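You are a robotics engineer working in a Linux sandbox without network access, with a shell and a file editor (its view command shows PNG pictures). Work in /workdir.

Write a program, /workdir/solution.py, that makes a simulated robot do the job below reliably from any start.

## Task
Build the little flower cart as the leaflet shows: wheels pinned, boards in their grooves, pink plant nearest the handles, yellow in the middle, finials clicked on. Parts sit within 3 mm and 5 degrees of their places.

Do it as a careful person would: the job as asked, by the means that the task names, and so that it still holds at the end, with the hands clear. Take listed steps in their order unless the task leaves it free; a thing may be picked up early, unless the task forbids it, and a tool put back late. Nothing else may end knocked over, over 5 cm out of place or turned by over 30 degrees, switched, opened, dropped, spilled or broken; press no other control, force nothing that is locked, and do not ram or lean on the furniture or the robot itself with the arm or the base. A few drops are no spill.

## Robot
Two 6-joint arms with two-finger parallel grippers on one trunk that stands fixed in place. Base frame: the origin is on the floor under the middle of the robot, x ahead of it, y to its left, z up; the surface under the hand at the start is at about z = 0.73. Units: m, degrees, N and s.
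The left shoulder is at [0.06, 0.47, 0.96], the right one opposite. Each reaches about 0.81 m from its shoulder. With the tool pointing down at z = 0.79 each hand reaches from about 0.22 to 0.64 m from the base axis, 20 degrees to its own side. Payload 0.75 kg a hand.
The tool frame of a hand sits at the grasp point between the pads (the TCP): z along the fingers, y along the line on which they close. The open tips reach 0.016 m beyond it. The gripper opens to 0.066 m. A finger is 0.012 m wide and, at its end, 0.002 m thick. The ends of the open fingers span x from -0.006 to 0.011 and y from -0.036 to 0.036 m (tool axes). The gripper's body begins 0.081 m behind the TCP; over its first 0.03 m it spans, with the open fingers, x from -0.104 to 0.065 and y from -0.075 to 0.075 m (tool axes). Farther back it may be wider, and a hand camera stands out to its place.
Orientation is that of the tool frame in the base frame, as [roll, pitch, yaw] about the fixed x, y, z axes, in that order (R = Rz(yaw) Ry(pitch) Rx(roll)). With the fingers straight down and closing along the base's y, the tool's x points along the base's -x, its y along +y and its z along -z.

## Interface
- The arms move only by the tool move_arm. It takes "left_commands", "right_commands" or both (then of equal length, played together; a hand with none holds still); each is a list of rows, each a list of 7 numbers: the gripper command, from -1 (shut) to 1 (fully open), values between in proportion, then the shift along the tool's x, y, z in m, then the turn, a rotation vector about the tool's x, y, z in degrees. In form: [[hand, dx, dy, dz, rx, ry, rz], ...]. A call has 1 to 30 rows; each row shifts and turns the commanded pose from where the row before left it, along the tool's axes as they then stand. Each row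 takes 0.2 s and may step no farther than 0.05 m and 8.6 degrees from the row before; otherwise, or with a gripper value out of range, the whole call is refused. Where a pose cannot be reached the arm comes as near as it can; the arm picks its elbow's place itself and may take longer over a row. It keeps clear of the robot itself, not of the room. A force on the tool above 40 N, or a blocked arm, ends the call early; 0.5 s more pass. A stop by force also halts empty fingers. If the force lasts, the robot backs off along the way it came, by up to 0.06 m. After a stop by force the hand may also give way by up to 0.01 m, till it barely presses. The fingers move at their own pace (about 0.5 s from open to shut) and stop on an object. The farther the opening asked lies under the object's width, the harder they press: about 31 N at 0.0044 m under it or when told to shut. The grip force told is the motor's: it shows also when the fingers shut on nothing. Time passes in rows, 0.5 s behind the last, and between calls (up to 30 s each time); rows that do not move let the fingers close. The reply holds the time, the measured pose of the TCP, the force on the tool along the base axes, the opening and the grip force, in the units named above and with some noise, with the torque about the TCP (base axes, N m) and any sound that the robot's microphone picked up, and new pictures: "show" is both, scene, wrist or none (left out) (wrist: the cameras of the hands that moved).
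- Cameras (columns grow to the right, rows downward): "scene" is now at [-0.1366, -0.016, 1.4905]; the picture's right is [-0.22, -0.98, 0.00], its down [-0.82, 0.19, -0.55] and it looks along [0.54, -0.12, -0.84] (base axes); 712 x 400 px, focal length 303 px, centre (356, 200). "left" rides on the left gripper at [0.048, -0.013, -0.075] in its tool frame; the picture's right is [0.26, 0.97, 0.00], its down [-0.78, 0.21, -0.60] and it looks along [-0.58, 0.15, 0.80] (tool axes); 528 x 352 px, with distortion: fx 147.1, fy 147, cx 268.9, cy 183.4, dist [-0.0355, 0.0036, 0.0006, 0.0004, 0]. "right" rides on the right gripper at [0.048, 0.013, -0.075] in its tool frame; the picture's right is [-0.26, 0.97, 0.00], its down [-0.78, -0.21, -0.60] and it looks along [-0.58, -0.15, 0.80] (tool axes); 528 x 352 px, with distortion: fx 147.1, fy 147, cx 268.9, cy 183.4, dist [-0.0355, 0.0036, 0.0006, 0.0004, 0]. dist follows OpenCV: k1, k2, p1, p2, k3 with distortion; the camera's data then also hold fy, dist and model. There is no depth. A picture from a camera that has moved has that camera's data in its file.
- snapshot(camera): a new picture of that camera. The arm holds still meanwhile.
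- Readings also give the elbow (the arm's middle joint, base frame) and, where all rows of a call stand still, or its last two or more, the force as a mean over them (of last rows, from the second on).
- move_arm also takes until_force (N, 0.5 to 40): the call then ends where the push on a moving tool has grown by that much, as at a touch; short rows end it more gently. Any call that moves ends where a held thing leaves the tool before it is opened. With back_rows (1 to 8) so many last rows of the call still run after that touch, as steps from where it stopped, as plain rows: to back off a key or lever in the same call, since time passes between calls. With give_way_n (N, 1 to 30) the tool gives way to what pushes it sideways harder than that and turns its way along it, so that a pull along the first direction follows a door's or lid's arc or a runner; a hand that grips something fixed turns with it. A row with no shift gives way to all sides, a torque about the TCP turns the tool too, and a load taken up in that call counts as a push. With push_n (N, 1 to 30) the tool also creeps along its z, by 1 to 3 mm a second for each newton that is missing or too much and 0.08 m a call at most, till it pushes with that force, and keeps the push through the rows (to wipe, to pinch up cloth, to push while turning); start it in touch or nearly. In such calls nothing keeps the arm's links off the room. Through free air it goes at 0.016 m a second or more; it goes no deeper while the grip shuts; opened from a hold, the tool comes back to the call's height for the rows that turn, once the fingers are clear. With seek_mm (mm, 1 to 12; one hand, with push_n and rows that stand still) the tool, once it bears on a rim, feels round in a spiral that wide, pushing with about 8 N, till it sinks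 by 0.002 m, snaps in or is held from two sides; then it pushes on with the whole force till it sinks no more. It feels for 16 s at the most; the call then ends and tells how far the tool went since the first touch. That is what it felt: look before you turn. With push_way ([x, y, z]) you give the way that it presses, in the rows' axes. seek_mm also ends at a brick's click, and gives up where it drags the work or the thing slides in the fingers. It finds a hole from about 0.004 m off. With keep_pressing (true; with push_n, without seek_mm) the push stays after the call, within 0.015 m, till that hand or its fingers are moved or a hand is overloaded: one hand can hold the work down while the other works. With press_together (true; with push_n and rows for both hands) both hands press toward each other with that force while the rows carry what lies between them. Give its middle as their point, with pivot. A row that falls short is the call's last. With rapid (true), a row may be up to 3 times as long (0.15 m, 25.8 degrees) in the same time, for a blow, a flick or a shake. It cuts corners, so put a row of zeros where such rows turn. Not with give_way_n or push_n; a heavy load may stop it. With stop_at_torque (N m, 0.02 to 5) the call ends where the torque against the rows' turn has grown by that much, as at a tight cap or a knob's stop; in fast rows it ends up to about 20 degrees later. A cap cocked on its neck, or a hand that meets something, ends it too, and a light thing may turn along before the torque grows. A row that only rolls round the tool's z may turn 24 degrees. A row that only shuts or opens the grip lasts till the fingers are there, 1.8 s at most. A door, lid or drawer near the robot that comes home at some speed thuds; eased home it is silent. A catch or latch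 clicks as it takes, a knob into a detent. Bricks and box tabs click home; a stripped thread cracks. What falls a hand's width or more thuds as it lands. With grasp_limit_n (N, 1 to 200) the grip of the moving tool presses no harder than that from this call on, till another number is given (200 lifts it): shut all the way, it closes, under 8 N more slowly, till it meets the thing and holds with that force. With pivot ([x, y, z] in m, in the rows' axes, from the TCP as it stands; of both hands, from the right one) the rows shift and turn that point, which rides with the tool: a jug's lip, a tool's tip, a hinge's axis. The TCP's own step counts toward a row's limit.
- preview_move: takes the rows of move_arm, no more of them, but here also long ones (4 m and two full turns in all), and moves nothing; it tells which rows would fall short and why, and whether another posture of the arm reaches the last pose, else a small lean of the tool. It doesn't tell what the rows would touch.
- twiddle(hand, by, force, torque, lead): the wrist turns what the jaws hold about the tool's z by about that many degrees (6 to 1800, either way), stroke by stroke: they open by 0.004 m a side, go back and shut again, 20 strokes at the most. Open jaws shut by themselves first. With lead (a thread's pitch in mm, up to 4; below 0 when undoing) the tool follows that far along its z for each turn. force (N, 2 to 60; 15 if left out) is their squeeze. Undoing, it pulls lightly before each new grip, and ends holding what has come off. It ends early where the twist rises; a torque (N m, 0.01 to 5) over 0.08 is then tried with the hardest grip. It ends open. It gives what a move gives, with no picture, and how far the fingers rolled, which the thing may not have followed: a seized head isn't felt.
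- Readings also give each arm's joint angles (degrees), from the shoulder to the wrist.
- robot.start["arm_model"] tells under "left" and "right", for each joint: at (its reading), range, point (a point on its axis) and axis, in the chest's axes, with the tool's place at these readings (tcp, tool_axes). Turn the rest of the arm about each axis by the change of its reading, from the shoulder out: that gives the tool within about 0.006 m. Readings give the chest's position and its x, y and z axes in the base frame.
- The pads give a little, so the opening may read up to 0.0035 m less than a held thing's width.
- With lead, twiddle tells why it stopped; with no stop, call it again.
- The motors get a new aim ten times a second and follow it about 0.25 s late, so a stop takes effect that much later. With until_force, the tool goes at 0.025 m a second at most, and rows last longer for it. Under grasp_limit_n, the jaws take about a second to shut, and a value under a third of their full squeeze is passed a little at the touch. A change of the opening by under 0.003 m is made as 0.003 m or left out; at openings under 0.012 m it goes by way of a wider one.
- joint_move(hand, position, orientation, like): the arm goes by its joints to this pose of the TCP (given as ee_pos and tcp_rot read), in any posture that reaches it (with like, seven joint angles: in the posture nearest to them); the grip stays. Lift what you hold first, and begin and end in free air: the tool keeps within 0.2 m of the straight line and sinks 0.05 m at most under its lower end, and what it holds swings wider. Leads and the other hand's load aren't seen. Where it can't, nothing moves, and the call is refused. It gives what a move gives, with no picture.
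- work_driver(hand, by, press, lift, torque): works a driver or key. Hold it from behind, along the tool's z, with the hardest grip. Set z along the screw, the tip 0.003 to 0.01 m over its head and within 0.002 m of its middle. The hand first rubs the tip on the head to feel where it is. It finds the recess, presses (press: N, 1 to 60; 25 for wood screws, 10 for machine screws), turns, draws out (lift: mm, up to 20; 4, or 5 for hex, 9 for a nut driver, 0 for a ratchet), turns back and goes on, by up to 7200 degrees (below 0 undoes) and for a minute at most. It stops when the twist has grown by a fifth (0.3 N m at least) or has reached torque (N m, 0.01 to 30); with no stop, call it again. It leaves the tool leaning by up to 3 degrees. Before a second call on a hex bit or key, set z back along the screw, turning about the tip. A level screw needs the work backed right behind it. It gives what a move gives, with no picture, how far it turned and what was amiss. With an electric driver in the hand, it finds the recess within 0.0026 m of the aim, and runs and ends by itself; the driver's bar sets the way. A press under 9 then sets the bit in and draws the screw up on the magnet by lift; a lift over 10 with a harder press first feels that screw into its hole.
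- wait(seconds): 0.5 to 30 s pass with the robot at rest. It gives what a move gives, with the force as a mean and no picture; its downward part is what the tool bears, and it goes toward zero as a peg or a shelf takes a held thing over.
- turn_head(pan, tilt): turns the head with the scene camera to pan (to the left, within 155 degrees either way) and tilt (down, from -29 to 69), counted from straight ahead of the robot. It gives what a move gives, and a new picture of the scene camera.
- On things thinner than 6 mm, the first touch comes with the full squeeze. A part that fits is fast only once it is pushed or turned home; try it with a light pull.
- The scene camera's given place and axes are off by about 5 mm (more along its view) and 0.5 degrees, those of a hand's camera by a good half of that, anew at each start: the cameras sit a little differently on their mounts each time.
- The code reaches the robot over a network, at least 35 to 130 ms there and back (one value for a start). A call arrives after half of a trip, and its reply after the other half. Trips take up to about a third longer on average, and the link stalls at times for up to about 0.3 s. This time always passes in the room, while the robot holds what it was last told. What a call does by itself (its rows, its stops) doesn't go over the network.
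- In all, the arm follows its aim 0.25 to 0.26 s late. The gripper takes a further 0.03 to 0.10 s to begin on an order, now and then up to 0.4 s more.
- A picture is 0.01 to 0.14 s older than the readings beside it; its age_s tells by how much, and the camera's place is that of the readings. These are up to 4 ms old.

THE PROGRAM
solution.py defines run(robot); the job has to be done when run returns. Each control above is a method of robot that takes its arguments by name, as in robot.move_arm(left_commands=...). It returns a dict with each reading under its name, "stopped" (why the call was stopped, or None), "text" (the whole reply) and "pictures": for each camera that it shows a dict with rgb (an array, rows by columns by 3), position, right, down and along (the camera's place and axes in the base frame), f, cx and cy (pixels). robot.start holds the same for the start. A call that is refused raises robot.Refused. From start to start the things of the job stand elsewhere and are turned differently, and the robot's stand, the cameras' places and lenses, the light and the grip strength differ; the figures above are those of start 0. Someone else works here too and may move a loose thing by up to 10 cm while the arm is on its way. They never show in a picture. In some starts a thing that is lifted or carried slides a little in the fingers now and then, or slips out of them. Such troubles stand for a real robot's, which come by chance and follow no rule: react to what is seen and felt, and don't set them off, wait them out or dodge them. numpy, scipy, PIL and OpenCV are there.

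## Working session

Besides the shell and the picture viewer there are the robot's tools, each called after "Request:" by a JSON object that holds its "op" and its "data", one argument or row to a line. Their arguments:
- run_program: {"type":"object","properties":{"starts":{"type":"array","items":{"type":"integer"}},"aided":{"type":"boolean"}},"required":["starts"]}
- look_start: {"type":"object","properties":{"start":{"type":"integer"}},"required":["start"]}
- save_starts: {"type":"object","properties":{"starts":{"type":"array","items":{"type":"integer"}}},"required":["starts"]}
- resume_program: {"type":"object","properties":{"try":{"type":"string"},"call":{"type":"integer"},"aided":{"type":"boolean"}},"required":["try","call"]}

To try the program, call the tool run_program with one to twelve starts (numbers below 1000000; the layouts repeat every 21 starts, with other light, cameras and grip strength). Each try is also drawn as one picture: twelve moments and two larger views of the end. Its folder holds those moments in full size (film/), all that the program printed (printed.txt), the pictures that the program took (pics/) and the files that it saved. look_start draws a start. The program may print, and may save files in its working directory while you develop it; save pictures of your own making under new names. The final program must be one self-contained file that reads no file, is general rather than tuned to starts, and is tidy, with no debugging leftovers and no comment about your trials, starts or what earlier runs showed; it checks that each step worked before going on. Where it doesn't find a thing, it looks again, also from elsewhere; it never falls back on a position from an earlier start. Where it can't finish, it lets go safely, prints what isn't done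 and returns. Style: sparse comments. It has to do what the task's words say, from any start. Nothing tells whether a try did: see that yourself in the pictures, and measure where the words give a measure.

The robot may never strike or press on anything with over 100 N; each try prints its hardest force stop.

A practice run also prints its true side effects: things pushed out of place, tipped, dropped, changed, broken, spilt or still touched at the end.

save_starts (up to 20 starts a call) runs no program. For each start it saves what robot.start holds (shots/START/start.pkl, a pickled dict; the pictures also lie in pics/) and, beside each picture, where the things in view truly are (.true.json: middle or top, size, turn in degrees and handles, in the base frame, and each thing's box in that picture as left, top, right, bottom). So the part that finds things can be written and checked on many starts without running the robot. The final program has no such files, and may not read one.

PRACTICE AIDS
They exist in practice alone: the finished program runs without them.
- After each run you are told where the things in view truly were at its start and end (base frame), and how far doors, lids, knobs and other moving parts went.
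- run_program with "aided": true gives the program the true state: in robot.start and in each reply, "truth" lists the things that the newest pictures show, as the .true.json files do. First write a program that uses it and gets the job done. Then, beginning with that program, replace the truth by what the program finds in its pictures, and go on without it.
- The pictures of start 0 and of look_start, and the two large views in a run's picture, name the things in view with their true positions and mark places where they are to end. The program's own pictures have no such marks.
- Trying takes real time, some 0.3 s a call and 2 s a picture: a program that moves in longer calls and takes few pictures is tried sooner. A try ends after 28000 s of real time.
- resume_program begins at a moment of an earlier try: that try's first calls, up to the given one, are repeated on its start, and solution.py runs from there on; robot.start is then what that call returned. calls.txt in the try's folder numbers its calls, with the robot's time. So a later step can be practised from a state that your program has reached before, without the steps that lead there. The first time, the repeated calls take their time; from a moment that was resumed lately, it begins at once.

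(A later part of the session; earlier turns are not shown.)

```bash
cd /workdir && cat dev/30_shapes.py dev/40_world.py
```

```text
# ---------------------------------------------------------------- the kit and the robot as solids

def chassis():
    """Origin on the table under the deck's middle; the handles point along -x."""
    seats = [Cone(WOOD, (x, 0, 56), (x, 0, 64), 18.1) for x in (-53, 0, 53)]
    pin_holes = [Cone(DARK, (40, y, 30), (40, y, 48), 2.5, edges=False) for y in (-80.8, 80.8)]
    solids = [box(WHITE, (-119, 119), (-50, 50), (48, 56)), box(WOOD, (-81, 81), (-32, 32), (56, 64), cuts=seats),
              box(WHITE, (87, 93), (-38.5, 38.5), (56, 94)), box(WHITE, (31, 49), (-49.8, 49.8), (30, 48)),
              Cone(WOOD, (40, -89, 39), (40, 89, 39), 6, cuts=pin_holes)]
    marks, a = [], np.arange(12) * np.pi / 6
    for s in (-1, 1):
        solids += [box(WHITE, (s * 100, s * 118), (-11, 11), (56, 80), cuts=[
                       Cone(DARK, (s * 109, 0, 56), (s * 109, 0, 78.7), 5.4),
                       Cone(WHITE, (s * 109, 0, 78.7), (s * 109, 0, 80), 5.4, 6.7, edges=False)]),
                   Cone(WOOD, (-119, s * 38, 52), (-160, s * 38, 58.5), 4),
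                   box(WHITE, (-106, -94), (s * 30, s * 42), (0, 48)),
                   box(WHITE, (34, 46), (s * 28, s * 34), (0, 30), edges=False),
                   Cone(WOOD, (40, s * 89, 39), (40, s * 92, 39), 6, 3.8)]
        marks.append(np.c_[40 + 2.5 * np.cos(a), s * 80.8 + 2.5 * np.sin(a), 39 + np.sqrt(36 - (2.5 * np.cos(a)) ** 2)])
        for t in (-1, 1):
            solids.append(box(WHITE, (s * 82, s * 98), (t * 34, t * 50), (56, 90), cuts=[
                box(DARK, (s * 82, s * 86.6), (t * 38.6, t * 45.4), (56, 90)),
                box(DARK, (s * 86.6, s * 93.4), (t * 34, t * 38.6), (56, 90))]))
    return Shape(solids, marks)


def wheel():
    bore = [Cone(DARK, (0, 0, -11), (0, 0, 11), 6.4, edges=False)]
    bore += [Cone(DARK, (0, 0, s * 9.6), (0, 0, s * 11), 6.4, 7.8, edges=False) for s in (-1, 1)]
    rim = Cone(RED, (0, 0, -4), (0, 0, 4), 36.6, cuts=[Cone(RED, (0, 0, -4), (0, 0, 4), 29)])
    return Shape([rim] + lathe(RED, [(-11, 10), (0, 12.6), (11, 10)], cuts=bore))


def board(half):
    return Shape([box(SAGE, (-half, half), (-3, 3), (-19, 19)),
                  box(WHITE, (7.5 - half, half - 7.5), (-3.1, 3.1), (-2.3, 2.3))])


def plant(colour):
    soil = [Cone(DARK, (0, 0, 40), (0, 0, 43.5), 20.5)]
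    return Shape([*lathe(CLAY, [(0, 16.3), (32, 21.2)]), Cone(CLAY, (0, 0, 32), (0, 0, 43.5), 23, cuts=soil),
                  *lathe(DARK, [(40, 12), (55, 17)], edges=False),
                  *lathe(colour, [(55, 20.5), (63, 18.5), (71, 7)], edges=False)])


def canopy():
    solids = [box(WHITE, (-121, 121), (-9, 9), (33, 49),
                  cuts=[Cone(DARK, (x, 0, 33), (x, 0, 49), 3.6) for x in (-109, 109)])]
    for s, k in itertools.product((-1, 1), range(11)):
        colour, xs = (GREEN, WHITE)[k % 2], (22 * k - 121, 22 * k - 99)
        slope = pose((0, 0, 41.3 * MM), rz(90 - 90 * s) @ rx(-25.5))
        solids += [box(colour, xs, (9, 61), (-2, 0), T=slope), box(colour, xs, (s * 53, s * 55), (0, 15), edges=False)]
    return Shape(solids)


def finger(s):
    """In the tool's axes, with the jaws shut."""
    sections = [(16, -1.65, 8.45, -0.1, 1.74), (-36, -20.7, 18.6, 5.24, 24.8), (-44, -23, 26, 6, 25.5),
                (-58, -25, 28, 7, 27), (-81, -23, 22, 8, 27)]
    sections = [(z, x0, x1, s * y0, s * y1) for z, x0, x1, y0, y1 in sections]
    return Shape([Block(BLACK, a, b, edges=a[0] > 0) for a, b in zip(sections, sections[1:])])


CHASSIS, WHEEL, CANOPY = chassis(), wheel(), canopy()
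SIDE_BOARD, TAIL_BOARD = board(86), board(38)
PLANTS = {'pink': plant(PINK), 'yellow': plant(YELLOW), 'purple': plant(PURPLE)}
PIN = Shape(lathe(BRASS, [(-19, 2), (0, 2), (0, 6), (16, 6)]))
POLE = Shape(lathe(WOOD, [(0, 5), (130, 5), (130, 3.2), (150.5, 3.2), (154, 1.6)]))
FINIAL = Shape([Ball(RED, (0, 0, 3), 9.2), Cone(RED, (0, 0, -12), (0, 0, -2), 6.8)])
BOARD_RACK = Shape([box(WOOD, (-97.5, 97.5), (-65, 65), (0, 18), cuts=[
    box(DARK, (-half, half), (y - 3.5, y + 3.5), (6, 18)) for y, half in ((-50, 87), (0, 87), (50, 39))])])
WHEEL_RACK = Shape([box(WOOD, (-90, 90), (-50, 50), (0, 27), cuts=[hole for y in (-30, 30) for hole in (
    box(DARK, (-75, -15), (y - 4.5, y + 4.5), (6, 27)), Cone(DARK, (15, y, 6), (15, y, 27), 2.8), Cone(DARK, (65, y, 6), (65, y, 27), 5.6))])])
LEAFLET = Shape([box(WHITE, (0, 3), (-210, 210), (0, 297), T=pose(R=ry(26)))])
FINGERS = finger(-1), finger(1)
PALM_BOXES = [((-24, 28), (-75, 75), (-103, -81)), ((-104, -24), (-28, 28), (-138, -96)), ((28, 65), (-32, 32), (-110, -72))]
PALM = Shape([box(BLACK, *sides, edges=False) for sides in PALM_BOXES] + [Cone(BLACK, (0, 0, -103), (0, 0, -225), 42, edges=False)])
LINK = Shape([Cone(BLACK, (0, 0, -30), (0, 0, 330), 42, edges=False)])
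BEYOND = Shape([box(UNKNOWN, (200, 900), (s * 520, s * 900), (730, 850)) for s in (-1, 1.25)])
PLINTH = Shape([box(BLACK, (-300, 183), (-650, 650), (0, 96), edges=False)])


# ---------------------------------------------------------------- what is known of the places (a Kalman filter)

def sigmas(mm, deg):
    """Six standard deviations from one or three for the shift and one or three for the turn."""
    return np.r_[np.broadcast_to(mm, 3) * MM, np.broadcast_to(deg, 3) * DEG]


def carried(A, B):
    """How a nudge of pose A shows in a pose B that rides on it."""
    M = np.eye(6)
    M[:3, 3:] = -skew(B[:3, 3] - A[:3, 3])
    return M


def both(R):
    return np.kron(np.eye(2), R[:3, :3])


class World:
    SIZE = 6 * 40

    def __init__(self):
        self.P, self.used, self.things, self.arms = np.zeros((self.SIZE, self.SIZE)), 0, [], []
        self.snaps = 0

    def allot(self, sigma):
        k = slice(self.used, self.used + 6)
        self.used += 6
        self.reset(k, np.diag(sigma ** 2))
        return k

    def reset(self, k, spread):
        self.P[k], self.P[:, k] = 0, 0
        self.P[k, k] = spread

    def correct(self, J, noise, y, after):
        """Takes in that J @ state, blurred by noise, turned out as y with covariance `after`."""
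        S = J @ self.P @ J.T + noise + 1e-12 * np.eye(len(y))
        K = np.linalg.solve(S, J @ self.P).T
        self.P -= K @ (S - after) @ K.T
        self.P = (self.P + self.P.T) / 2
        for node in self.arms + self.things:
            node.amend(K @ y)

    def solids(self):
        return [t for t in self.things if t.shape and t.found()]

    def bodies(self, without=()):
        return [(t.shape, t.pose()) for t in self.solids() if t not in without] + self.links()

    def links(self, without=None):
        return [body for arm in self.arms if arm is not without for body in arm.links(arm.posture())]


class Thing:
    """Something whose pose T on its parent (or in the room) is estimated; T is None while it is not found."""

    def __init__(self, world, name, shape=None, parent=None, T=None, sigma=np.zeros(6)):
        self.world, self.name, self.shape, self.parent, self.T = world, name, shape, parent, T
        self.k, self.gain = world.allot(sigma), 1.0
        world.things.append(self)

    def pose(self):
        return self.parent.pose() @ self.T if self.parent else self.T

    def found(self):
        return self.T is not None and (not isinstance(self.parent, Thing) or self.parent.found())

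    def jacobian(self):
        J, A = np.zeros((6, World.SIZE)), np.eye(4)
        if self.parent:
            A = self.parent.pose()
            J = carried(A, A @ self.T) @ self.parent.jacobian()
        J[:, self.k] += both(A)
        return J

    def amend(self, d):
        if self.T is not None:
            self.T = nudged(self.T, d[self.k])

    def set(self, parent, T, sigma, about=None):
        self.parent, self.T = parent, T
        self.world.reset(self.k, 0)
        self.loosen(sigma, about)

    def loosen(self, sigma, about=None):
        """Adds doubt, in the parent's axes; the turns are about its own origin or another point."""
        M = np.eye(6) if about is None else carried(pose(about), self.T)
        self.world.P[self.k, self.k] += M @ np.diag(sigma ** 2) @ M.T

    def pass_to(self, parent):
        """Changes the parent, keeping the pose and what is known about it."""
        T, J = self.pose(), self.jacobian()
        if parent:
            A = parent.pose()
            T, J = inv(A) @ T, both(A).T @ (J - carried(A, T) @ parent.jacobian())
        F = np.eye(World.SIZE)
        F[self.k] = J
        self.parent, self.T, self.world.P = parent, T, F @ self.world.P @ F.T

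    def rides_on(self, other):
        return self is other or self.parent is other or isinstance(self.parent, Thing) and self.parent.rides_on(other)

    def doubt(self, other):
        """Covariance of this pose as seen from another thing, in the room's axes."""
        J = self.jacobian() - carried(other.pose(), self.pose()) @ other.jacobian()
        return J @ self.world.P @ J.T
```

```bash
cd /workdir && cat dev/45_search.py
```

```text
# ---------------------------------------------------------------- reading one picture

def unlike(seen, expected):
    """From 0 to 1, how little two log colours agree."""
    d = seen - expected
    light, tint = d.mean(-1), expected.std(-1) * 1.73
    return 1 - np.exp(-0.5 * (((d * d).sum(-1) - 3 * light ** 2) / (0.06 + 0.15 * tint) ** 2 + (light / 0.3) ** 2))


def on_bench(points):
    return (abs(points[..., 0] - 0.54) < 0.34) & (abs(points[..., 1] - 0.07) < 0.58)


def resting(shape, R, height=TABLE):
    return pose((0, 0, height - (shape.hull @ R.T)[:, 2].min()), R)


def lattice(xs, ys):
    return np.stack(np.meshgrid(xs, ys), -1).reshape(-1, 2)


class Sight:
    """A picture compared with the model of the world."""

    def __init__(self, world, camera, view):
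        self.world, self.camera, self.view = world, camera, view

    def log(self):
        pixels = lattice(*(np.arange(5, n, 10) for n in self.view.size))
        far, colour, _, _ = self.cast(pixels)
        bare = pixels[(colour == GREY) & on_bench(self.eye() + self.rays(pixels) * far[:, None])]
        return np.log(self.view.rgb * self.balance(bare) + 25).astype(np.float32)

    def balance(self, bare):
        """A smooth gain that turns the bare table grey."""
        def terms(pixels):
            u, v = ((pixels - bare.mean(0)) / self.view.size[0] * 4).T
            return np.c_[np.ones_like(u), np.tanh(u), np.tanh(v), np.tanh(u * u)]

        if len(bare) < 60:
            return self.camera.gain
        gains, A = np.log(COLOURS[GREY] / (self.view.sample(self.view.rgb, bare) + 1)), terms(bare)
        k = np.r_[[np.median(gains, 0)], np.zeros((3, 3))]
        self.camera.gain = np.exp(k[0])
        for _ in range(4):
            w = np.exp(-((gains - A @ k) ** 2).sum(1) / 0.06)
            k = np.linalg.solve((A.T * w) @ A + np.diag([1e-3, 1, 1, 1]) * (0.02 * w.sum() + 1), (A.T * w) @ gains)
        return np.exp(terms(lattice(*map(np.arange, self.view.size))) @ k).reshape(self.view.rgb.shape)

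    def eye(self):
        return self.camera.pose()[:3, 3]

    def rays(self, pixels):
        return self.view.rays(pixels) @ self.camera.pose()[:3, :3].T

    def cast(self, pixels, without=()):
        return cast(self.world.bodies(without), self.eye(), self.rays(pixels))

    def trace(self, thing):
        things, camera = self.world.solids(), self.camera
        J = np.r_[camera.jacobian(), thing.jacobian()]
        noise = np.diag(np.r_[sigmas(0.05, 0.04), sigmas(0.12, 0.06 + 0.003 / thing.shape.radius)] ** 2)
        riders = [i for i, t in enumerate(things) if camera.parent and t.rides_on(camera.parent)]
        fit = Fit(self.view, camera.pose(), self.world.bodies(), things.index(thing), J @ self.world.P @ J.T + noise, riders)
        return fit, J, noise

    def fit(self, thing):
        """Fits the thing's edges and, if enough of them are found, corrects the world by them."""
        fit, J, noise = self.trace(thing)
        fit.run(2500)
        fit.good = fit.seen > min(3 + 2 * fit.vague, 30) and fit.match > min(0.38 + 0.02 * fit.vague, 0.55)
        if fit.good:
            self.world.correct(J, noise, fit.y, fit.after)
        return fit

    def presence(self, thing):
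        """From -1 (its place looks empty) to 1 (it looks as it should); 0 also if that cannot be seen."""
        points = put(inv(self.camera.pose()) @ thing.pose(), thing.shape.hull)
        if (points[:, 2] < 0.01).all():
            return 0.0
        uv = np.clip(self.view.project(points[points[:, 2] > 0.01]), 1, self.view.size - 2)
        pixels = lattice(*np.linspace(uv.min(0), uv.max(0), 30).T)
        _, colour, normal, which = self.cast(pixels)
        k = which == self.world.solids().index(thing)
        if not k.any():
            return 0.0
        behind = self.cast(pixels[k], [thing])[1:3]
        there, gone, seen = shade(colour[k], normal[k]), shade(*behind), self.view.sample(self.log, pixels[k])
        plain = (seen.mean(1) > np.log(60)) & (colour[k] != behind[0])
        room = (unlike(there, gone) * plain).sum() + 4 * 900 / (np.ptp(uv, axis=0).prod() + 1)
        return ((unlike(seen, gone) - unlike(seen, there)) * plain).sum() / room


class Search:
    """Looks in a picture for what the known bodies do not explain."""

    def __init__(self, sight):
        self.view, self.log, self.eye, self.rays = sight.view, sight.log, sight.eye(), sight.rays
        size = tuple(int(n) for n in self.view.size)
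        pixels = lattice(*(np.arange(0.5, n, 2) for n in size))
        far, colour, normal, _ = sight.cast(pixels)
        maps = far, on_bench(self.eye + self.rays(pixels) * far[:, None]) & (colour != BLACK), shade(colour, normal)
        self.far, self.bench, expected = (
            cv2.resize(x.reshape(size[1] // 2, size[0] // 2, -1).astype(np.float32), size, interpolation=cv2.INTER_NEAREST)
            for x in maps)
        shadows = expected - 0.35, *(np.roll(expected, by, (0, 1)) for by in ((2, 0), (-2, 0), (0, 2), (0, -2)))
        self.odd = np.min([unlike(self.log, x) for x in (expected, *shadows)], 0)

    def at_height(self, pixel, z):
        ray = self.rays(pixel)
        return self.eye + ray * (z - self.eye[2]) / min(ray[2], -0.05)

    def seeds(self, colours, radius, count):
        """Pixels at the middle of unexplained patches of these colours and about this size."""
        self.hued = np.maximum(self.odd - np.min([unlike(self.log, shade(c, 0.6 * EZ)) for c in colours], 0), 0).astype(np.float32)
        reach = self.view.f[0] * radius / np.percentile(self.far[self.bench > 0], 30)
        near, wide = (cv2.GaussianBlur(self.hued, (0, 0), max(1.0, reach / 3) * k) for k in (1, 2.5))
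        blobs, seeds = (near - (1.5 if radius < 0.03 else 0.5) * wide) * self.bench, []
        while len(seeds) < count and blobs.max() > 0.01:
            v, u = np.unravel_index(blobs.argmax(), blobs.shape)
            seeds.append(np.array([u, v], float))
            cv2.circle(blobs, (int(u), int(v)), int(reach * 0.8) + 3, 0, -1)
        return seeds

    def rate(self, parts, R, pixel, span):
        """Slides a picture of the parts, turned by R, about a pixel. Returns the best (quality, pixel, pose)."""
        shape = parts[0][0]
        T = resting(shape, R)
        centre = put(T, shape.centre)
        middle = self.at_height(pixel, centre[2])
        size = min(self.view.f[0] * shape.radius / np.linalg.norm(middle - self.eye), 150)
        stride = max(size / 16, 0.7)
        grid = lattice(*[np.arange(-22, 23) * stride] * 2)
        placed = shifted(T, middle - centre)
        depth, colour, normal, which = cast([(s, placed @ U) for s, U in parts], self.eye, self.rays(pixel + grid))
        mask = (which >= 0).reshape(45, 45).astype(np.uint8)
        gap, band = (2 * int(px / stride + 0.7) + 1 for px in (0.8 + size / 30, 2.8 + size / 7))
        ring = cv2.dilate(mask, np.ones((band, band))) > cv2.dilate(mask, np.ones((gap, gap)))
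        inner, outer = (k[::len(k) // n + 1] for k, n in ((np.flatnonzero(mask), 250), (np.flatnonzero(ring), 100)))
        if not len(inner) or not len(outer):
            return -1.0, pixel, placed
        shifts = pixel + lattice(*[np.linspace(-1, 1, 11) * (span * size + 1)] * 2)
        at, sample = shifts[:, None] + grid[inner], self.view.sample
        shown = (sample(self.far, at) > depth[inner] - 0.01) & ((at > 0) & (at < self.view.size - 1)).all(-1)
        gain = sample(self.odd, at) - unlike(sample(self.log, at), shade(colour[inner], normal[inner]))
        quality = (gain * shown).sum(1) / np.maximum(shown.sum(1), 0.6 * len(inner))
        around = shifts[:, None] + grid[outer]
        quality -= (0.3 * sample(self.odd, around) + 0.4 * sample(self.hued, around)).mean(1) * ring.sum() / mask.sum()
        best = quality.argmax()
        return quality[best], shifts[best], shifted(T, self.at_height(shifts[best], centre[2]) - centre)

    def find(self, parts, rests, near=None):
        """Likely poses of the parts on the table, as (quality, pose), the best first.

        `rests` holds (orientation, period of its heading in degrees); the first part carries the others.
        """
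        found, radius = [], parts[0][0].radius
        colours = {int(c) for shape, _ in parts for c in shape.colour} - {DARK, WHITE} or {WHITE}
        for seed in self.seeds(colours, radius, 6 if radius > 0.1 else 10):
            if near is not None and np.linalg.norm(self.at_height(seed, near[2]) - near) > 0.04 + radius:
                continue
            turns = [rz(yaw) @ R for R, period in rests for yaw in range(0, period, 15)]
            quality, pixel, T = max((self.rate(parts, R, seed, 0.5) for R in turns), key=lambda r: r[0])
            for step in (8, 4) if quality > -0.1 else ():
                quality, pixel, T = max((self.rate(parts, rz(yaw) @ T[:3, :3], pixel, step / 50)
                                         for yaw in (0, -step, step)), key=lambda r: r[0])
            if quality > 0 and on_bench(T[:3, 3]):
                found.append((quality, T))
        return sorted(found, key=lambda r: -r[0])
```

```bash
cd /workdir && cat dev/50_arm.py dev/55_plan.py
```

```text
# ---------------------------------------------------------------- the arms

UPPER, FORE, HAND, KINK = np.hypot(0.3, 0.06), 0.3, 0.1997, np.arctan2(0.06, 0.3) / DEG
LOWEST, HIGHEST = np.array([[-150, -90, 27, -120, 14, -168], [150, 64, 165, 120, 118, 168]])
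LEVER = np.array([9, 9, 6, 3.5, 3.5, 1.5]) * MM
SAG = np.array([0, 1.92, 1.5, 7.2, 4.4, 0])
PAD = np.array([3.4, 0, 16]) * MM


class Trouble(Exception):
    """A step did not work out; it may be tried anew."""


class Halted(Trouble):
    """The robot ended a move early."""


def chain(shoulder, q):
    """Each joint's axis and place, and the tool's pose."""
    A = rz(q[0])
    elbow = shoulder + A @ ry(q[1] + KINK)[:, 2] * UPPER
    B = A @ ry(q[1] + q[2] - 90)
    wrist = elbow + B[:, 0] * FORE
    C = B @ rx(q[3]) @ ry(q[4])
    axes = np.array([EZ, A[:, 1], A[:, 1], B[:, 0], C[:, 1], C[:, 0]])
    return axes, np.array([shoulder, shoulder, elbow, wrist, wrist, wrist]), pose(wrist + C[:, 0] * HAND, C @ rx(q[5]) @ ry(90))


def solve(shoulder, T):
    """The joint angles for poses of the tool, with the wrist bent downward; NaN where it is too far."""
    x, y, z, p = np.moveaxis(T[..., :3, :], -1, 0)
    w = p - z * HAND - shoulder
    d = np.linalg.norm(w, axis=-1)
    d = np.where((d > 0.1) & (d < UPPER + FORE), d, np.nan)
    lean = np.arccos(w[..., 2] / d) - np.arccos((UPPER ** 2 + d * d - FORE ** 2) / (2 * UPPER * d))
    bend = np.arccos((d * d - UPPER ** 2 - FORE ** 2) / (2 * UPPER * FORE))
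    side = unit(cross(EZ, w))
    ahead = cross(side, EZ) * np.sin(lean + bend)[..., None] + EZ * np.cos(lean + bend)[..., None]
    zs, zu, za, ya, xa = ((a * b).sum(-1) for a, b in ((z, side), (z, cross(ahead, side)), (z, ahead), (y, ahead), (x, ahead)))
    return np.stack([np.arctan2(w[..., 1], w[..., 0]), lean - KINK * DEG, bend + KINK * DEG,
                     np.arctan2(zs, -zu), np.arccos(np.clip(za, -1, 1)), np.arctan2(ya, -xa)], -1) / DEG


def told_pose(reply, side):
    return pose(reply[side + '_ee_pos'], Rotation.from_euler('xyz', reply[side + '_tcp_rot'], degrees=True).as_matrix())


class Servo:
    """How far the joints stay behind their orders, from weight and friction; refined with every free move."""

    def __init__(self):
        self.k, self.P = np.zeros(13), np.diag([0.05] * 12 + [0.02]) ** 2

    def weigh(self, sigma):
        self.k[12] = self.P[12] = self.P[:, 12] = 0
        self.P[12, 12] = sigma ** 2

    def terms(self, q, way):
        axes, places, T = chain(np.zeros(3), q)
        arm = -cross(axes, places[3] + 0.06 * T[:3, 2] - places)[:, 2]
        upper = 0.55 * np.hypot(*places[2, :2]) * np.sign(q[1] + KINK) * np.eye(6)[1]
        give = way * (0, 1.19, 0, 0, 0, 0) - SAG
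        newton = -cross(axes, T[:3, 3] - places)[:, 2] * give / 13
        return give * (arm + upper) + way * (0.15, 0.13, 0.41, 0.14, 0.19, 0.2), np.c_[np.eye(6), np.diag(way), newton]

    def lag(self, q, way):
        usual, H = self.terms(q, way)
        return usual + H @ self.k

    def learn(self, q, way, lag):
        axes, places, T = chain(np.zeros(3), q)
        scatter = np.linalg.solve(np.c_[cross(axes, T[:3, 3] - places), axes].T, np.diag(sigmas(0.35, 0.15))) / DEG
        H, surprise = self.terms(q, way)[1], lag - self.lag(q, way)
        self.P[:6, :6] += np.eye(6) * 0.006 ** 2
        S = H @ self.P @ H.T + scatter @ scatter.T + np.diag(np.where(abs(way) < 1, 1, 0.03) ** 2)
        K = np.linalg.solve(S, H @ self.P).T
        if surprise @ np.linalg.solve(S, surprise) < 40:
            self.k, self.P = self.k + K @ surprise, self.P - K @ S @ K.T


class Arm:
    """An arm whose true posture is its reading plus estimated offsets."""

    DRIFT = sigmas(1.0, 0.3)

    def __init__(self, world, robot, side):
        self.world, self.robot, self.side = world, robot, side
        s = 1 if side == 'left' else -1
        self.signs = np.array([-s, 1, 1, -s, 1, -s])
        self.shoulder = np.array([0.06, s * 0.47, 0.96])
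        self.offsets, self.drift = np.zeros(6), np.zeros(6)
        self.k_offsets, self.k_drift = world.allot(np.array([1.0, 1.0, 1.2, 3, 3, 3]) * DEG), world.allot(self.DRIFT)
        axes = [[s * 0.2566, -0.7755, -0.5769], [0.9665, s * 0.2049, s * 0.1544], [0, -0.5972, 0.8021]]
        self.mount = pose((0.048, -s * 0.013, -0.075), Rotation.from_matrix(axes).as_matrix())
        self.camera = Thing(world, side, None, self, self.mount, sigmas(2.5, 0.4))
        self.palm = Thing(world, 'palm', PALM, self, pose())
        self.fingers = [Thing(world, 'finger', shape, self, pose()) for shape in FINGERS]
        self.load = self.grasp = self.q = self.command = None
        self.grip, self.view = 1.0, View(robot.start['pictures'][side])
        self.servo, self.way = Servo(), np.zeros(6)
        self.read(robot.start)
        world.arms.append(self)

    def read(self, reply):
        self.reply, self.gap = reply, reply[self.side + '_finger_gap']
        for s, finger in zip((-1, 1), self.fingers):
            finger.T = pose((0, s * self.gap / 2, 0))
        self.stands_at(told_pose(reply, self.side), np.delete(reply[self.side + '_joint angles'], 2) * self.signs)

    def stands_at(self, T, roughly=None):
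        q = solve(self.shoulder, T)
        if roughly is not None and not abs(q - roughly).max() < 5:
            q = roughly
        kept = 1 if self.q is None else np.exp(-np.linalg.norm((q - self.q) * LEVER) / 0.4)
        P, k = self.world.P, self.k_drift
        P[k] *= kept
        P[:, k] *= kept
        P[k, k] += np.diag(self.DRIFT ** 2) * (1 - kept ** 2)
        self.q, self.drift, self.known = q, self.drift * kept, None

    def amend(self, d):
        self.offsets = self.offsets + d[self.k_offsets] / DEG
        self.drift, self.known = self.drift + d[self.k_drift], None

    def posture(self):
        return self.q + self.offsets

    def tool(self, posture):
        return nudged(chain(self.shoulder, posture)[2], self.drift)

    def pose(self):
        if self.known is None:
            self.known = self.tool(self.posture())
        return self.known

    def jacobian(self):
        axes, places, T = chain(self.shoulder, self.posture())
        J = np.zeros((6, World.SIZE))
        J[:, self.k_offsets] = np.c_[cross(axes, T[:3, 3] - places), axes].T
        J[:, self.k_drift] = np.eye(6)
        return J

    def postures(self, tools):
        """The postures for true poses of the tool."""
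        T = tools.copy()
        T[..., :3, :3], T[..., :3, 3] = turn(-self.drift[3:]) @ T[..., :3, :3], T[..., :3, 3] - self.drift[:3]
        return solve(self.shoulder, T)

    def reach(self, T):
        q = self.postures(T)
        return q if ((q > LOWEST - 5) & (q < HIGHEST + 5)).all() else None

    def strain(self, tools):
        """How awkward poses of the tool are; infinite if out of reach."""
        q = self.postures(tools)
        over = np.maximum(LOWEST + (10, 10, 16, 50, 22, 25) - q, q - HIGHEST + (10, 8, 10, 50, 15, 25))
        cost = np.maximum(0, over) ** 2 @ (0.01, 0.01, 0.004, 0.0004, 0.003, 0.002) + (q[..., 5] / 200) ** 2
        return np.where(((q > LOWEST) & (q < HIGHEST)).all(-1), cost + 3 * (1 + tools[..., 2, 2]), np.inf)

    def links(self, posture):
        _, places, _ = chain(self.shoulder, posture)
        return [(LINK, pose(a, frame(b - a))) for a, b in (places[1:3], places[2:4])]

    def call(self, control, **arguments):
        try:
            reply = getattr(self.robot, control)(**arguments)
        except self.robot.Refused as refusal:
            self.command = None
            raise Trouble(f'{self.side} arm: {refusal}')
        for arm in self.world.arms:
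            arm.read(reply)
        self.world.snaps += 'snap' in reply['text'].partition('heard:')[2].partition('\n')[0]
        if reply['stopped']:
            self.command = None
            raise Halted(f'{self.side} arm: {reply["stopped"]}')
        return reply

    def rows(self, rows, **options):
        return self.call('move_arm', **{self.side + '_commands': rows}, **options)

    def order(self, command):
        self.command, T = command, chain(self.shoulder, command)[2]
        self.call('joint_move', hand=self.side, position=T[:3, 3].tolist(), like=np.insert(command * self.signs, 2, 0).tolist(),
                  orientation=Rotation.from_matrix(T[:3, :3]).as_euler('xyz', degrees=True).tolist())

    def relax(self):
        """Orders the arm to where it is, so that it neither presses nor creeps."""
        self.way = np.zeros(6)
        self.order(self.q + self.servo.lag(self.q, self.way))

    def step(self, posture, free=True):
        """A short move to a true posture. Friction is taken up first in the joints that turn back."""
        target = posture - self.offsets
        way = np.clip((target - self.q) * LEVER / 0.0003, -1, 1)
        if (abs(way - self.way) * (0, 1, 0.5, 0, 0, 0)).max() > 0.8:
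            self.order(self.q + self.servo.lag(self.q, way * (0, 0.75, 0.5, 0, 0, 0)))
        self.way = way
        self.order(target + self.servo.lag(target, way))
        if free:
            self.servo.learn(target, way, self.command - self.q)

    def follow(self, postures):
        """A long move through true postures, one a row."""
        if self.command is None:
            self.relax()
        targets, rows = np.array(postures) - self.offsets, []
        ways = np.clip(np.diff([self.q, *targets], axis=0) * LEVER / 0.0003, -1, 1)
        A = chain(self.shoulder, self.command)[2]
        for target, way in zip([self.q, *targets[:-1]], [ways[0], *ways[:-1]]):
            d = offset(A, chain(self.shoulder, target + self.servo.lag(target, way))[2])
            n = int(max(np.linalg.norm(d[:3]) / 0.048, np.linalg.norm(d[3:]) / DEG / 8.3)) + 1
            steps = [inv(nudged(A, d * i / n)) @ nudged(A, d * (i + 1) / n) for i in range(n)]
            rows += [[self.grip, *step[:3, 3].tolist(), *(rotvec(step) / DEG).tolist()] for step in steps]
            A, self.way = nudged(A, d), way
        for i in range(0, len(rows), 30):
            self.rows(rows[i:i + 30])
        self.step(postures[-1])

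    def glide(self, T, stride=0.012, free=True):
        """Goes straight to a true pose of the tool, in steps."""
        A = self.pose()
        d = offset(A, T)
        n = int(max(np.linalg.norm(d[:3]), 0.15 * np.linalg.norm(d[3:])) / stride) + 1
        postures = [self.reach(nudged(A, d * (i + 1) / n)) for i in range(n)]
        if any(q is None for q in postures):
            raise Trouble(f'the {self.side} arm cannot reach so far')
        for q in postures:
            self.step(q, free)

    def press(self, posture, newtons):
        """Bears straight down on what the fingers touch in this posture."""
        axes, places, T = chain(self.shoulder, posture)
        target, give = posture - self.offsets, -cross(axes, T[:3, 3] - places)[:, 2] * SAG / 13 * newtons
        self.way = np.clip(give * LEVER / 0.0003, -1, 1)
        self.order(target + self.servo.lag(target, self.way) + give)

    def miss(self, T, points):
        """How far points on the tool are from where they would be at the pose T."""
        return put(T, points) - put(self.pose(), points)

    def check_hold(self):
        if self.gap < min(self.grasp.width - 0.005, self.grasp.width / 2) or self.gap < self.grasp.width - 0.008:
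            part, self.load = self.load, None
            part.parent = part.T = None
            self.servo.weigh(0.02)
            raise Trouble(f'the {part.name} slipped out')

    def jaws(self, gap, **options):
        self.grip = float(np.clip(gap / 0.033 - 1, -1, 1))
        self.rows([[self.grip, 0, 0, 0, 0, 0, 0]], **options)


# ---------------------------------------------------------------- keeping clear of things

def beads(xs, ys, zs, r):
    """Balls (x, y, z, r) that line the faces of a box given in mm."""
    grids = [np.linspace(lo + r, hi - r, int((hi - lo - 2 * r) / (1.6 * r)) + 2) for lo, hi in (xs, ys, zs)]
    points = np.array(list(itertools.product(*grids)))
    skin = ((points == points.min(0)) | (points == points.max(0))).any(1)
    return np.c_[points[skin], np.full(skin.sum(), r + 5)] * MM


def skin(shape, step, r):
    points = np.r_[shape.hull, shape.outline(EX, step)[0], shape.outline(EY, step)[0]]
    points = points[np.unique(np.round(points / step * 2), axis=0, return_index=True)[1]]
    return np.c_[points, np.full(len(points), r)]


def finger_beads(shape):
    tip = skin(Shape(shape.solids[:1]), 0.005, 0)
    tip[:, 3] = 0.001 + 0.05 * (PAD[2] - tip[:, 2])
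    return np.r_[tip, skin(Shape([Block(BLACK, (-40, -24, 27, *ys), (-81, -24, 27, *ys)) for ys in
                                  [np.sign(shape.centre[1]) * np.array([6, 27])]]), 0.012, 0.005)]


FINGER_BEADS = [finger_beads(shape) for shape in FINGERS]
PALM_BEADS = np.concatenate([beads(*sides, 11) for sides in PALM_BOXES] + [[(0, 0, z * MM, 0.046) for z in (-135, -165, -195)]])
OUTPOSTS = np.array([(3, -33, 16), (3, 33, 16), (0, -58, -45), (0, 58, -45), (0, -75, -90), (0, 75, -90), (-104, 0, -110),
                     (-70, 0, -135), (65, 0, -85), (-42, 0, -200), (42, 0, -200), (0, -42, -200), (0, 42, -200)]) * MM


def hand_beads(gap, load=None):
    """Balls that cover a hand opened so far, and its load (shape, pose in the tool)."""
    balls = [PALM_BEADS] + [b + (0, s * gap / 2, 0, 0) for s, b in zip((-1, 1), FINGER_BEADS)]
    if load:
        balls.append(skin(load[0], max(0.006, load[0].radius / 12), 0.001))
        balls[-1][:, :3] = put(load[1], balls[-1][:, :3])
    return np.concatenate(balls)


def gaps(bodies, points, radii):
    """The distance (up to 3 cm) from each ball to the bodies."""
    least = np.full(len(points), 0.03) + radii
    low, high = points.min(0) - least.max(), points.max(0) + least.max()
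    for shape, T in bodies:
        centre = put(T, shape.centre)
        if np.linalg.norm(centre - np.clip(centre, low, high)) < shape.radius:
            local = put(inv(T), points)
            k = np.flatnonzero(np.maximum(shape.low - local, local - shape.high).max(1) < least)
            least[k] = np.minimum(least[k], shape.distance(local[k]))
    return least - radii


class Room:
    """What one arm has to keep clear of."""

    def __init__(self, arm, without=(), more=(), alone=False):
        self.arm, world = arm, arm.world
        without = [arm, *without, *(world.arms if alone else ())]
        self.bodies = [(t.shape, t.pose()) for t in world.solids() if not any(map(t.rides_on, without))]
        self.bodies += [*more, (BEYOND, pose()), *(() if alone else world.links(arm))]

    def clearance(self, postures, balls):
        points, radii = [], []
        for q in postures:
            _, places, T = chain(self.arm.shoulder, q)
            points += [put(T, balls[:, :3]), np.linspace(places[2], places[3], 8)]
            radii += [balls[:, 3], np.full(8, 0.05)]
        points, radii = np.concatenate(points), np.concatenate(radii)
        return min((points[:, 2] - radii).min() - TABLE, gaps(self.bodies, points, radii).min())

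    def between(self, a, b):
        n = int(max(np.linalg.norm((b - a) * LEVER) / 0.02, abs(b - a).max() / 6.5)) + 1
        return list(np.linspace(a, b, n + 1)[1:])

    def raised(self, q):
        """Postures like q with the hand backed off, higher up or drawn in."""
        _, places, T = chain(self.arm.shoulder, q)
        inward = unit((self.arm.shoulder - places[3]) * (1, 1, 0))
        shifts = [EZ * up + inward * back for up, back in ((0.05, 0), (0.05, 0.03), (0.11, 0.03), (0.11, 0.09), (0.18, 0.08), (0.22, 0.18))]
        for by in shifts + [-0.05 * T[:3, 2], 0.08 * inward]:
            p = solve(self.arm.shoulder, shifted(T, by))
            if p[2] > LOWEST[2] - 5:
                yield np.clip(np.r_[p[:3], q[3:] if abs(p[3] - q[3]) > 40 else p[3:]], LOWEST - 5, HIGHEST + 5)

    def route(self, goal, balls, effort):
        """Postures from here to the goal that keep well clear, or None. Trees are grown from both ends till they meet."""
        ends, rng = (self.arm.posture(), goal), np.random.default_rng(0)
        gap = [self.clearance([q], balls) for q in ends]

        def far(a, b):
            return np.linalg.norm((a - b) * LEVER)

        def free(a, b):
            steps = self.between(a, b)
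            return all(self.clearance([q], balls) > min(0.02, *(g - 0.002 + 0.08 * far(q, end) for end, g in zip(ends, gap)))
                       for _, q in sorted(enumerate(steps), key=lambda step: (step[0] * 0.618 + 0.5) % 1))

        trees = [[[end]] + [[end, q] for q in self.raised(end) if free(end, q)] for end in ends]
        pairs = sorted(itertools.product(*trees), key=lambda pair: sum(map(far, pair[0] + pair[1][:0:-1], pair[0][1:] + pair[1][::-1])))
        for i in range(effort):
            for out, back in pairs:
                if free(out[-1], back[-1]):
                    way, postures = out + back[::-1], []
                    while len(way) > 1:
                        k = next(k for k in range(len(way) - 1, 0, -1) if k == 1 or free(way[0], way[k]))
                        postures, way = postures + self.between(way[0], way[k]), way[k:]
                    return postures
            mine, others, pairs = trees[i % 2], trees[1 - i % 2], []
            twig = mine[int(len(mine) * rng.random() ** 0.6)]
            q = twig[-1] + rng.random() * (rng.normal(size=6) * (12, 12, 18, 20, 18, 30) + (0, -10, 5, 0, 0, 0) + 0.2 * (ends[1 - i % 2] - twig[-1]))
            q = np.clip(q, LOWEST, HIGHEST)
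            if chain(self.arm.shoulder, q)[1][3, 0] > 0.1 and free(twig[-1], q):
                mine.append(twig + [q])
                pairs = [(mine[-1], min(others, key=lambda other: far(other[-1], q)))[::1 - 2 * (i % 2)]]
        return None


# ---------------------------------------------------------------- ways to hold the parts

def pinch(point, closing, approach, depth):
    """The tool's pose with its fingertips `depth` mm beyond a point."""
    y, z = unit(closing), unit(approach)
    R = np.stack([cross(y, z), y, z], 1)
    return pose((np.array(point) + z * depth) * MM - R @ PAD, R)


class Grasp:
    """T is the tool's pose on the part. With skew, the fingers come at a slant and the part rights itself in them."""

    def __init__(self, T, width, spare, cost=0.0, skew=0):
        self.held, self.width, self.opening, self.skew = T, width * MM, min(width + spare, 66) * MM, skew
        self.T = T @ pose(PAD) @ pose(R=rx(skew)) @ pose(-PAD)
        self.cost = cost + (skew / 14) ** 2


class Kind:
    """A sort of part: how it can lie, its grasps, the turns that leave it the same, and the points that go in first."""

    def __init__(self, shape, rests, grasps=(), turns=(np.eye(3),), tips=()):
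        self.shape, self.rests, self.grasps, self.tips = shape, rests, grasps, np.multiply(tips, MM)
        for g in grasps:
            points = put(inv(g.held), skin(shape, 0.008, 0)[:, :3])
            g.back = PAD[2] + 0.012 - points[np.linalg.norm(points[:, :2], axis=1) < 0.025, 2].min(initial=-0.012)
        self.turns, self.costs = np.array([pose(R=R) for R in turns]), np.array([g.cost for g in grasps])
        taking, holding, self.backing = (np.reshape(poses, (-1, 1, 4, 4)) for poses in (
            [g.T for g in grasps], [g.held for g in grasps], [pose((0, 0, -g.back)) for g in grasps]))
        self.taking, self.holding = self.turns @ taking, self.turns @ holding


def leaning(point, width, spare, depth, tilts, cost=0.0, skews=(0,), turned=np.eye(3), blind=0.25):
    """Pinches from above; `blind` is the cost of a tilt that puts the camera right over the part."""
    return [Grasp(pinch(point, turned @ EY, turned @ ry(tilt) @ -EZ, depth), width, spare, cost + blind * max(1 - abs(tilt - 30) / 35, 0), skew)
            for tilt in tilts for skew in skews]


ROUND, HALF, UPRIGHT = [rz(a) for a in range(0, 360, 10)], [rz(0), rz(180)], np.eye(3)
TILTS = (0, 15, -15, 30, -30, 42, -42, 55, -55)
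ANY_TILT = [*range(-64, 65, 8), *(s * tilt for tilt in range(72, 150, 10) for s in (1, -1))]
SKEWS = (0, 8, -8, 14, -14, 20, -20, 26, -26)


def board_kind(shape, places):
    grasps = [g for x in places for g in leaning((x, 0, 12), 6, 18, 4, TILTS[:7], (x / 60) ** 2)]
    return Kind(shape, [(rx(90), 180), (UPRIGHT, 180)], grasps, HALF, [(s * shape.high[0] / MM, 0, -19) for s in (-1, 1)])


KINDS = {
    'wheel rack': Kind(WHEEL_RACK, [(UPRIGHT, 360)]),
    'board rack': Kind(BOARD_RACK, [(UPRIGHT, 360)]),
    'chassis': Kind(CHASSIS, [(UPRIGHT, 360)], [g for x in (-26.5, 26.5) for a in (90, -90)
                                                for g in leaning((x, 0, 60), 17, 18, 1, TILTS[:7], turned=rz(a))]),
    'wheel': Kind(WHEEL, [(rx(12), 360), (rx(90), 180)], [Grasp(pinch((33, 0, 0), EZ, -EX, 2.5), 8, 18, skew=s) for s in SKEWS],
                  ROUND + [R @ rx(180) for R in ROUND], [(0, 0, -11), (0, 0, 11)]),
    'linch pin': Kind(PIN, [(ry(90), 360), (rx(180), 1)], leaning((0, 0, 9), 12, 10, 2, ANY_TILT, blind=2), ROUND, [(0, 0, -19)]),
    'side board': board_kind(SIDE_BOARD, (0, 25, -25)),
    'tail board': board_kind(TAIL_BOARD, (0,)),
    'pole': Kind(POLE, [(UPRIGHT, 1), (ry(90), 360)],
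                 leaning((0, 0, 110), 10, 18, 4, TILTS) + leaning((0, 0, 80), 10, 14, 2, ANY_TILT, 1), ROUND, [(0, 0, 0)]),
    'canopy': Kind(CANOPY, [(UPRIGHT, 180)], [g for x in (0, 25, -25, 45, -45)
                                              for g in leaning((x, 0, 43), 18, 20, 1.5, TILTS[:7], (x / 50) ** 2, SKEWS)],
                   HALF, [(-109, 0, 33), (109, 0, 33)]),
    'finial': Kind(FINIAL, [(ry(81), 360), (UPRIGHT, 1)], leaning((0, 0, 3), 18, 12, 3, ANY_TILT), ROUND, [(0, 0, -12)]),
    **{name + ' plant': Kind(shape, [(UPRIGHT, 1), (ry(79), 360)], leaning((0, 0, 38), 46, 20, 2, TILTS), ROUND, [(0, 0, 0)])
       for name, shape in PLANTS.items()}}


class Slot:
    """A part's place on the chassis (mm). It goes in against the direction `out`, by `depth` from the first touch,
    and finds its way in from `play` off; on its way there it keeps `clear` above that."""

    def __init__(self, name, place, depth, play, clear=12, R=UPRIGHT, out=EZ):
        self.name, self.T, self.out = name, pose(np.multiply(place, MM), R), out
        self.depth, self.play, self.clear, self.part = depth * MM, play * MM, clear * MM, None
        self.fast = False


def leaflet_steps():
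    sides = (-1, 1)
    return [*(Slot('wheel', (40, s * 62.2, 39), 40.8, 3, 8, rx(90), s * EY) for s in sides),
            *(Slot('linch pin', (40, s * 80.8, 45), 19, 0.5) for s in sides),
            Slot('tail board', (-90, 0, 75), 34, 0.4, R=rz(90)),
            *(Slot('side board', (0, s * 42, 75), 34, 0.4) for s in sides),
            *(Slot(name + ' plant', (x, 0, 56), 8, 1.8, 45) for name, x in zip(PLANTS, (-53, 0, 53))),
            *(Slot('pole', (s * 109, 0, 56), 24, 1.5, 30) for s in sides),
            Slot('canopy', (0, 0, 153), 24, 1.8),
            *(Slot('finial', (s * 109, 0, 214), 8, 1.4) for s in sides)]


# ---------------------------------------------------------------- choosing arm and grasp

class Site:
    """A pose at which a part is taken or put; `out` is the shift that takes it clear of there."""

    def __init__(self, part, T, out, taking=False, slot=None):
        self.part, self.T, self.out, self.slot = part, T, out, slot
        self.tools = T @ (part.kind.taking if taking else part.kind.holding)
        self.stops = np.array([self.tools, self.tools @ part.kind.backing, pose(out) @ self.tools])
        self.costs, self.checked = {}, set()

    def cost(self, arm):
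        """For each grasp and turn; what the hand would hit counts only once it is checked."""
        if arm not in self.costs:
            self.costs[arm] = np.full(self.tools.shape[:2], np.inf)
            down = self.tools[..., 2, 2] < -0.35
            self.costs[arm][down] = arm.strain(self.stops[:, down]).mean(0)
        return self.costs[arm]

    def check(self, arm, g, turn):
        if (arm, g, turn) in self.checked:
            return True
        self.checked.add((arm, g, turn))
        part, grasp = self.part, self.part.kind.grasps[g]
        at, backed, lifted = arm.postures(self.stops[:, g, turn])
        itself = [] if part.shape is CHASSIS else [(part.shape, self.T)]
        gap = min(Room(arm, [part], itself, True).clearance(np.linspace(at, backed, 3), hand_beads(grasp.opening)),
                  Room(arm, [part], (), True).clearance(np.linspace(at, lifted, 4)[1:], hand_beads(grasp.width)))
        self.costs[arm][g, turn] += np.inf if gap < -0.001 else (max(0.004 - gap, 0) / 0.003) ** 2
        return False


class InHand(Site):
    def __init__(self, arm):
        self.part, self.holder = arm.load, arm

    def cost(self, arm):
        return np.array([[0 if arm is self.holder and g is arm.grasp else np.inf] for g in self.part.kind.grasps])

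    def check(self, arm, g, turn):
        return True


class Move:
    """The cheapest way for an arm to bring a part from one site to another."""

    def __init__(self, arm, source, target):
        self.arm, self.source, self.target, self.part = arm, source, target, source.part
        kind, tables = self.part.kind, (source.cost(arm), target.cost(arm))
        costs = kind.costs + tables[0].min(1) + tables[1].min(1)
        self.g = costs.argmin()
        self.cost, self.grasp, self.picks = costs[self.g], kind.grasps[self.g], [t[self.g].argmin() for t in tables]
        self.turns = kind.turns[self.picks]

    def checked(self):
        return all(site.check(self.arm, self.g, turn) for site, turn in zip((self.source, self.target), self.picks))


def cheapest(arms, routes, limit=40):
    """The moves of the best among routes (extra cost, [(source, target), ...]), or None."""
    heap = sorted((extra, i) for i, (extra, _) in enumerate(routes))
    while heap:
        bound, i = heapq.heappop(heap)
        moves = [min((Move(arm, *leg) for arm in arms), key=lambda m: m.cost) for leg in routes[i][1]]
        cost = routes[i][0] + sum(m.cost for m in moves)
        if cost <= bound + 1e-9 and all(m.checked() for m in moves):
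            return moves
        if cost < limit:
            heapq.heappush(heap, (cost, i))
    return None


def viewpoints(arm, target, near, far):
    """Poses of the tool whose camera shows a point past the fingers, with the directions of view and the distances."""
    rng, n = np.random.default_rng(2), 6000
    R = Rotation.from_euler('ZYZ', rng.random((n, 3)) * (360, 75, 360) + (0, 105, 0), degrees=True).as_matrix()
    down, distance = rng.uniform(5, 62, n) * DEG, rng.uniform(near, far, n)
    ray = unit(np.c_[-np.sin(down), rng.uniform(-0.6, 0.6, n) * down, np.cos(down)])
    tools = np.tile(np.eye(4), (n, 1, 1))
    tools[:, :3, :3] = R
    tools[:, :3, 3] = target - np.einsum('nij,nj->ni', R, arm.mount[:3, 3] + ray * distance[:, None])
    return tools, np.einsum('nij,nj->ni', R, ray), distance
```

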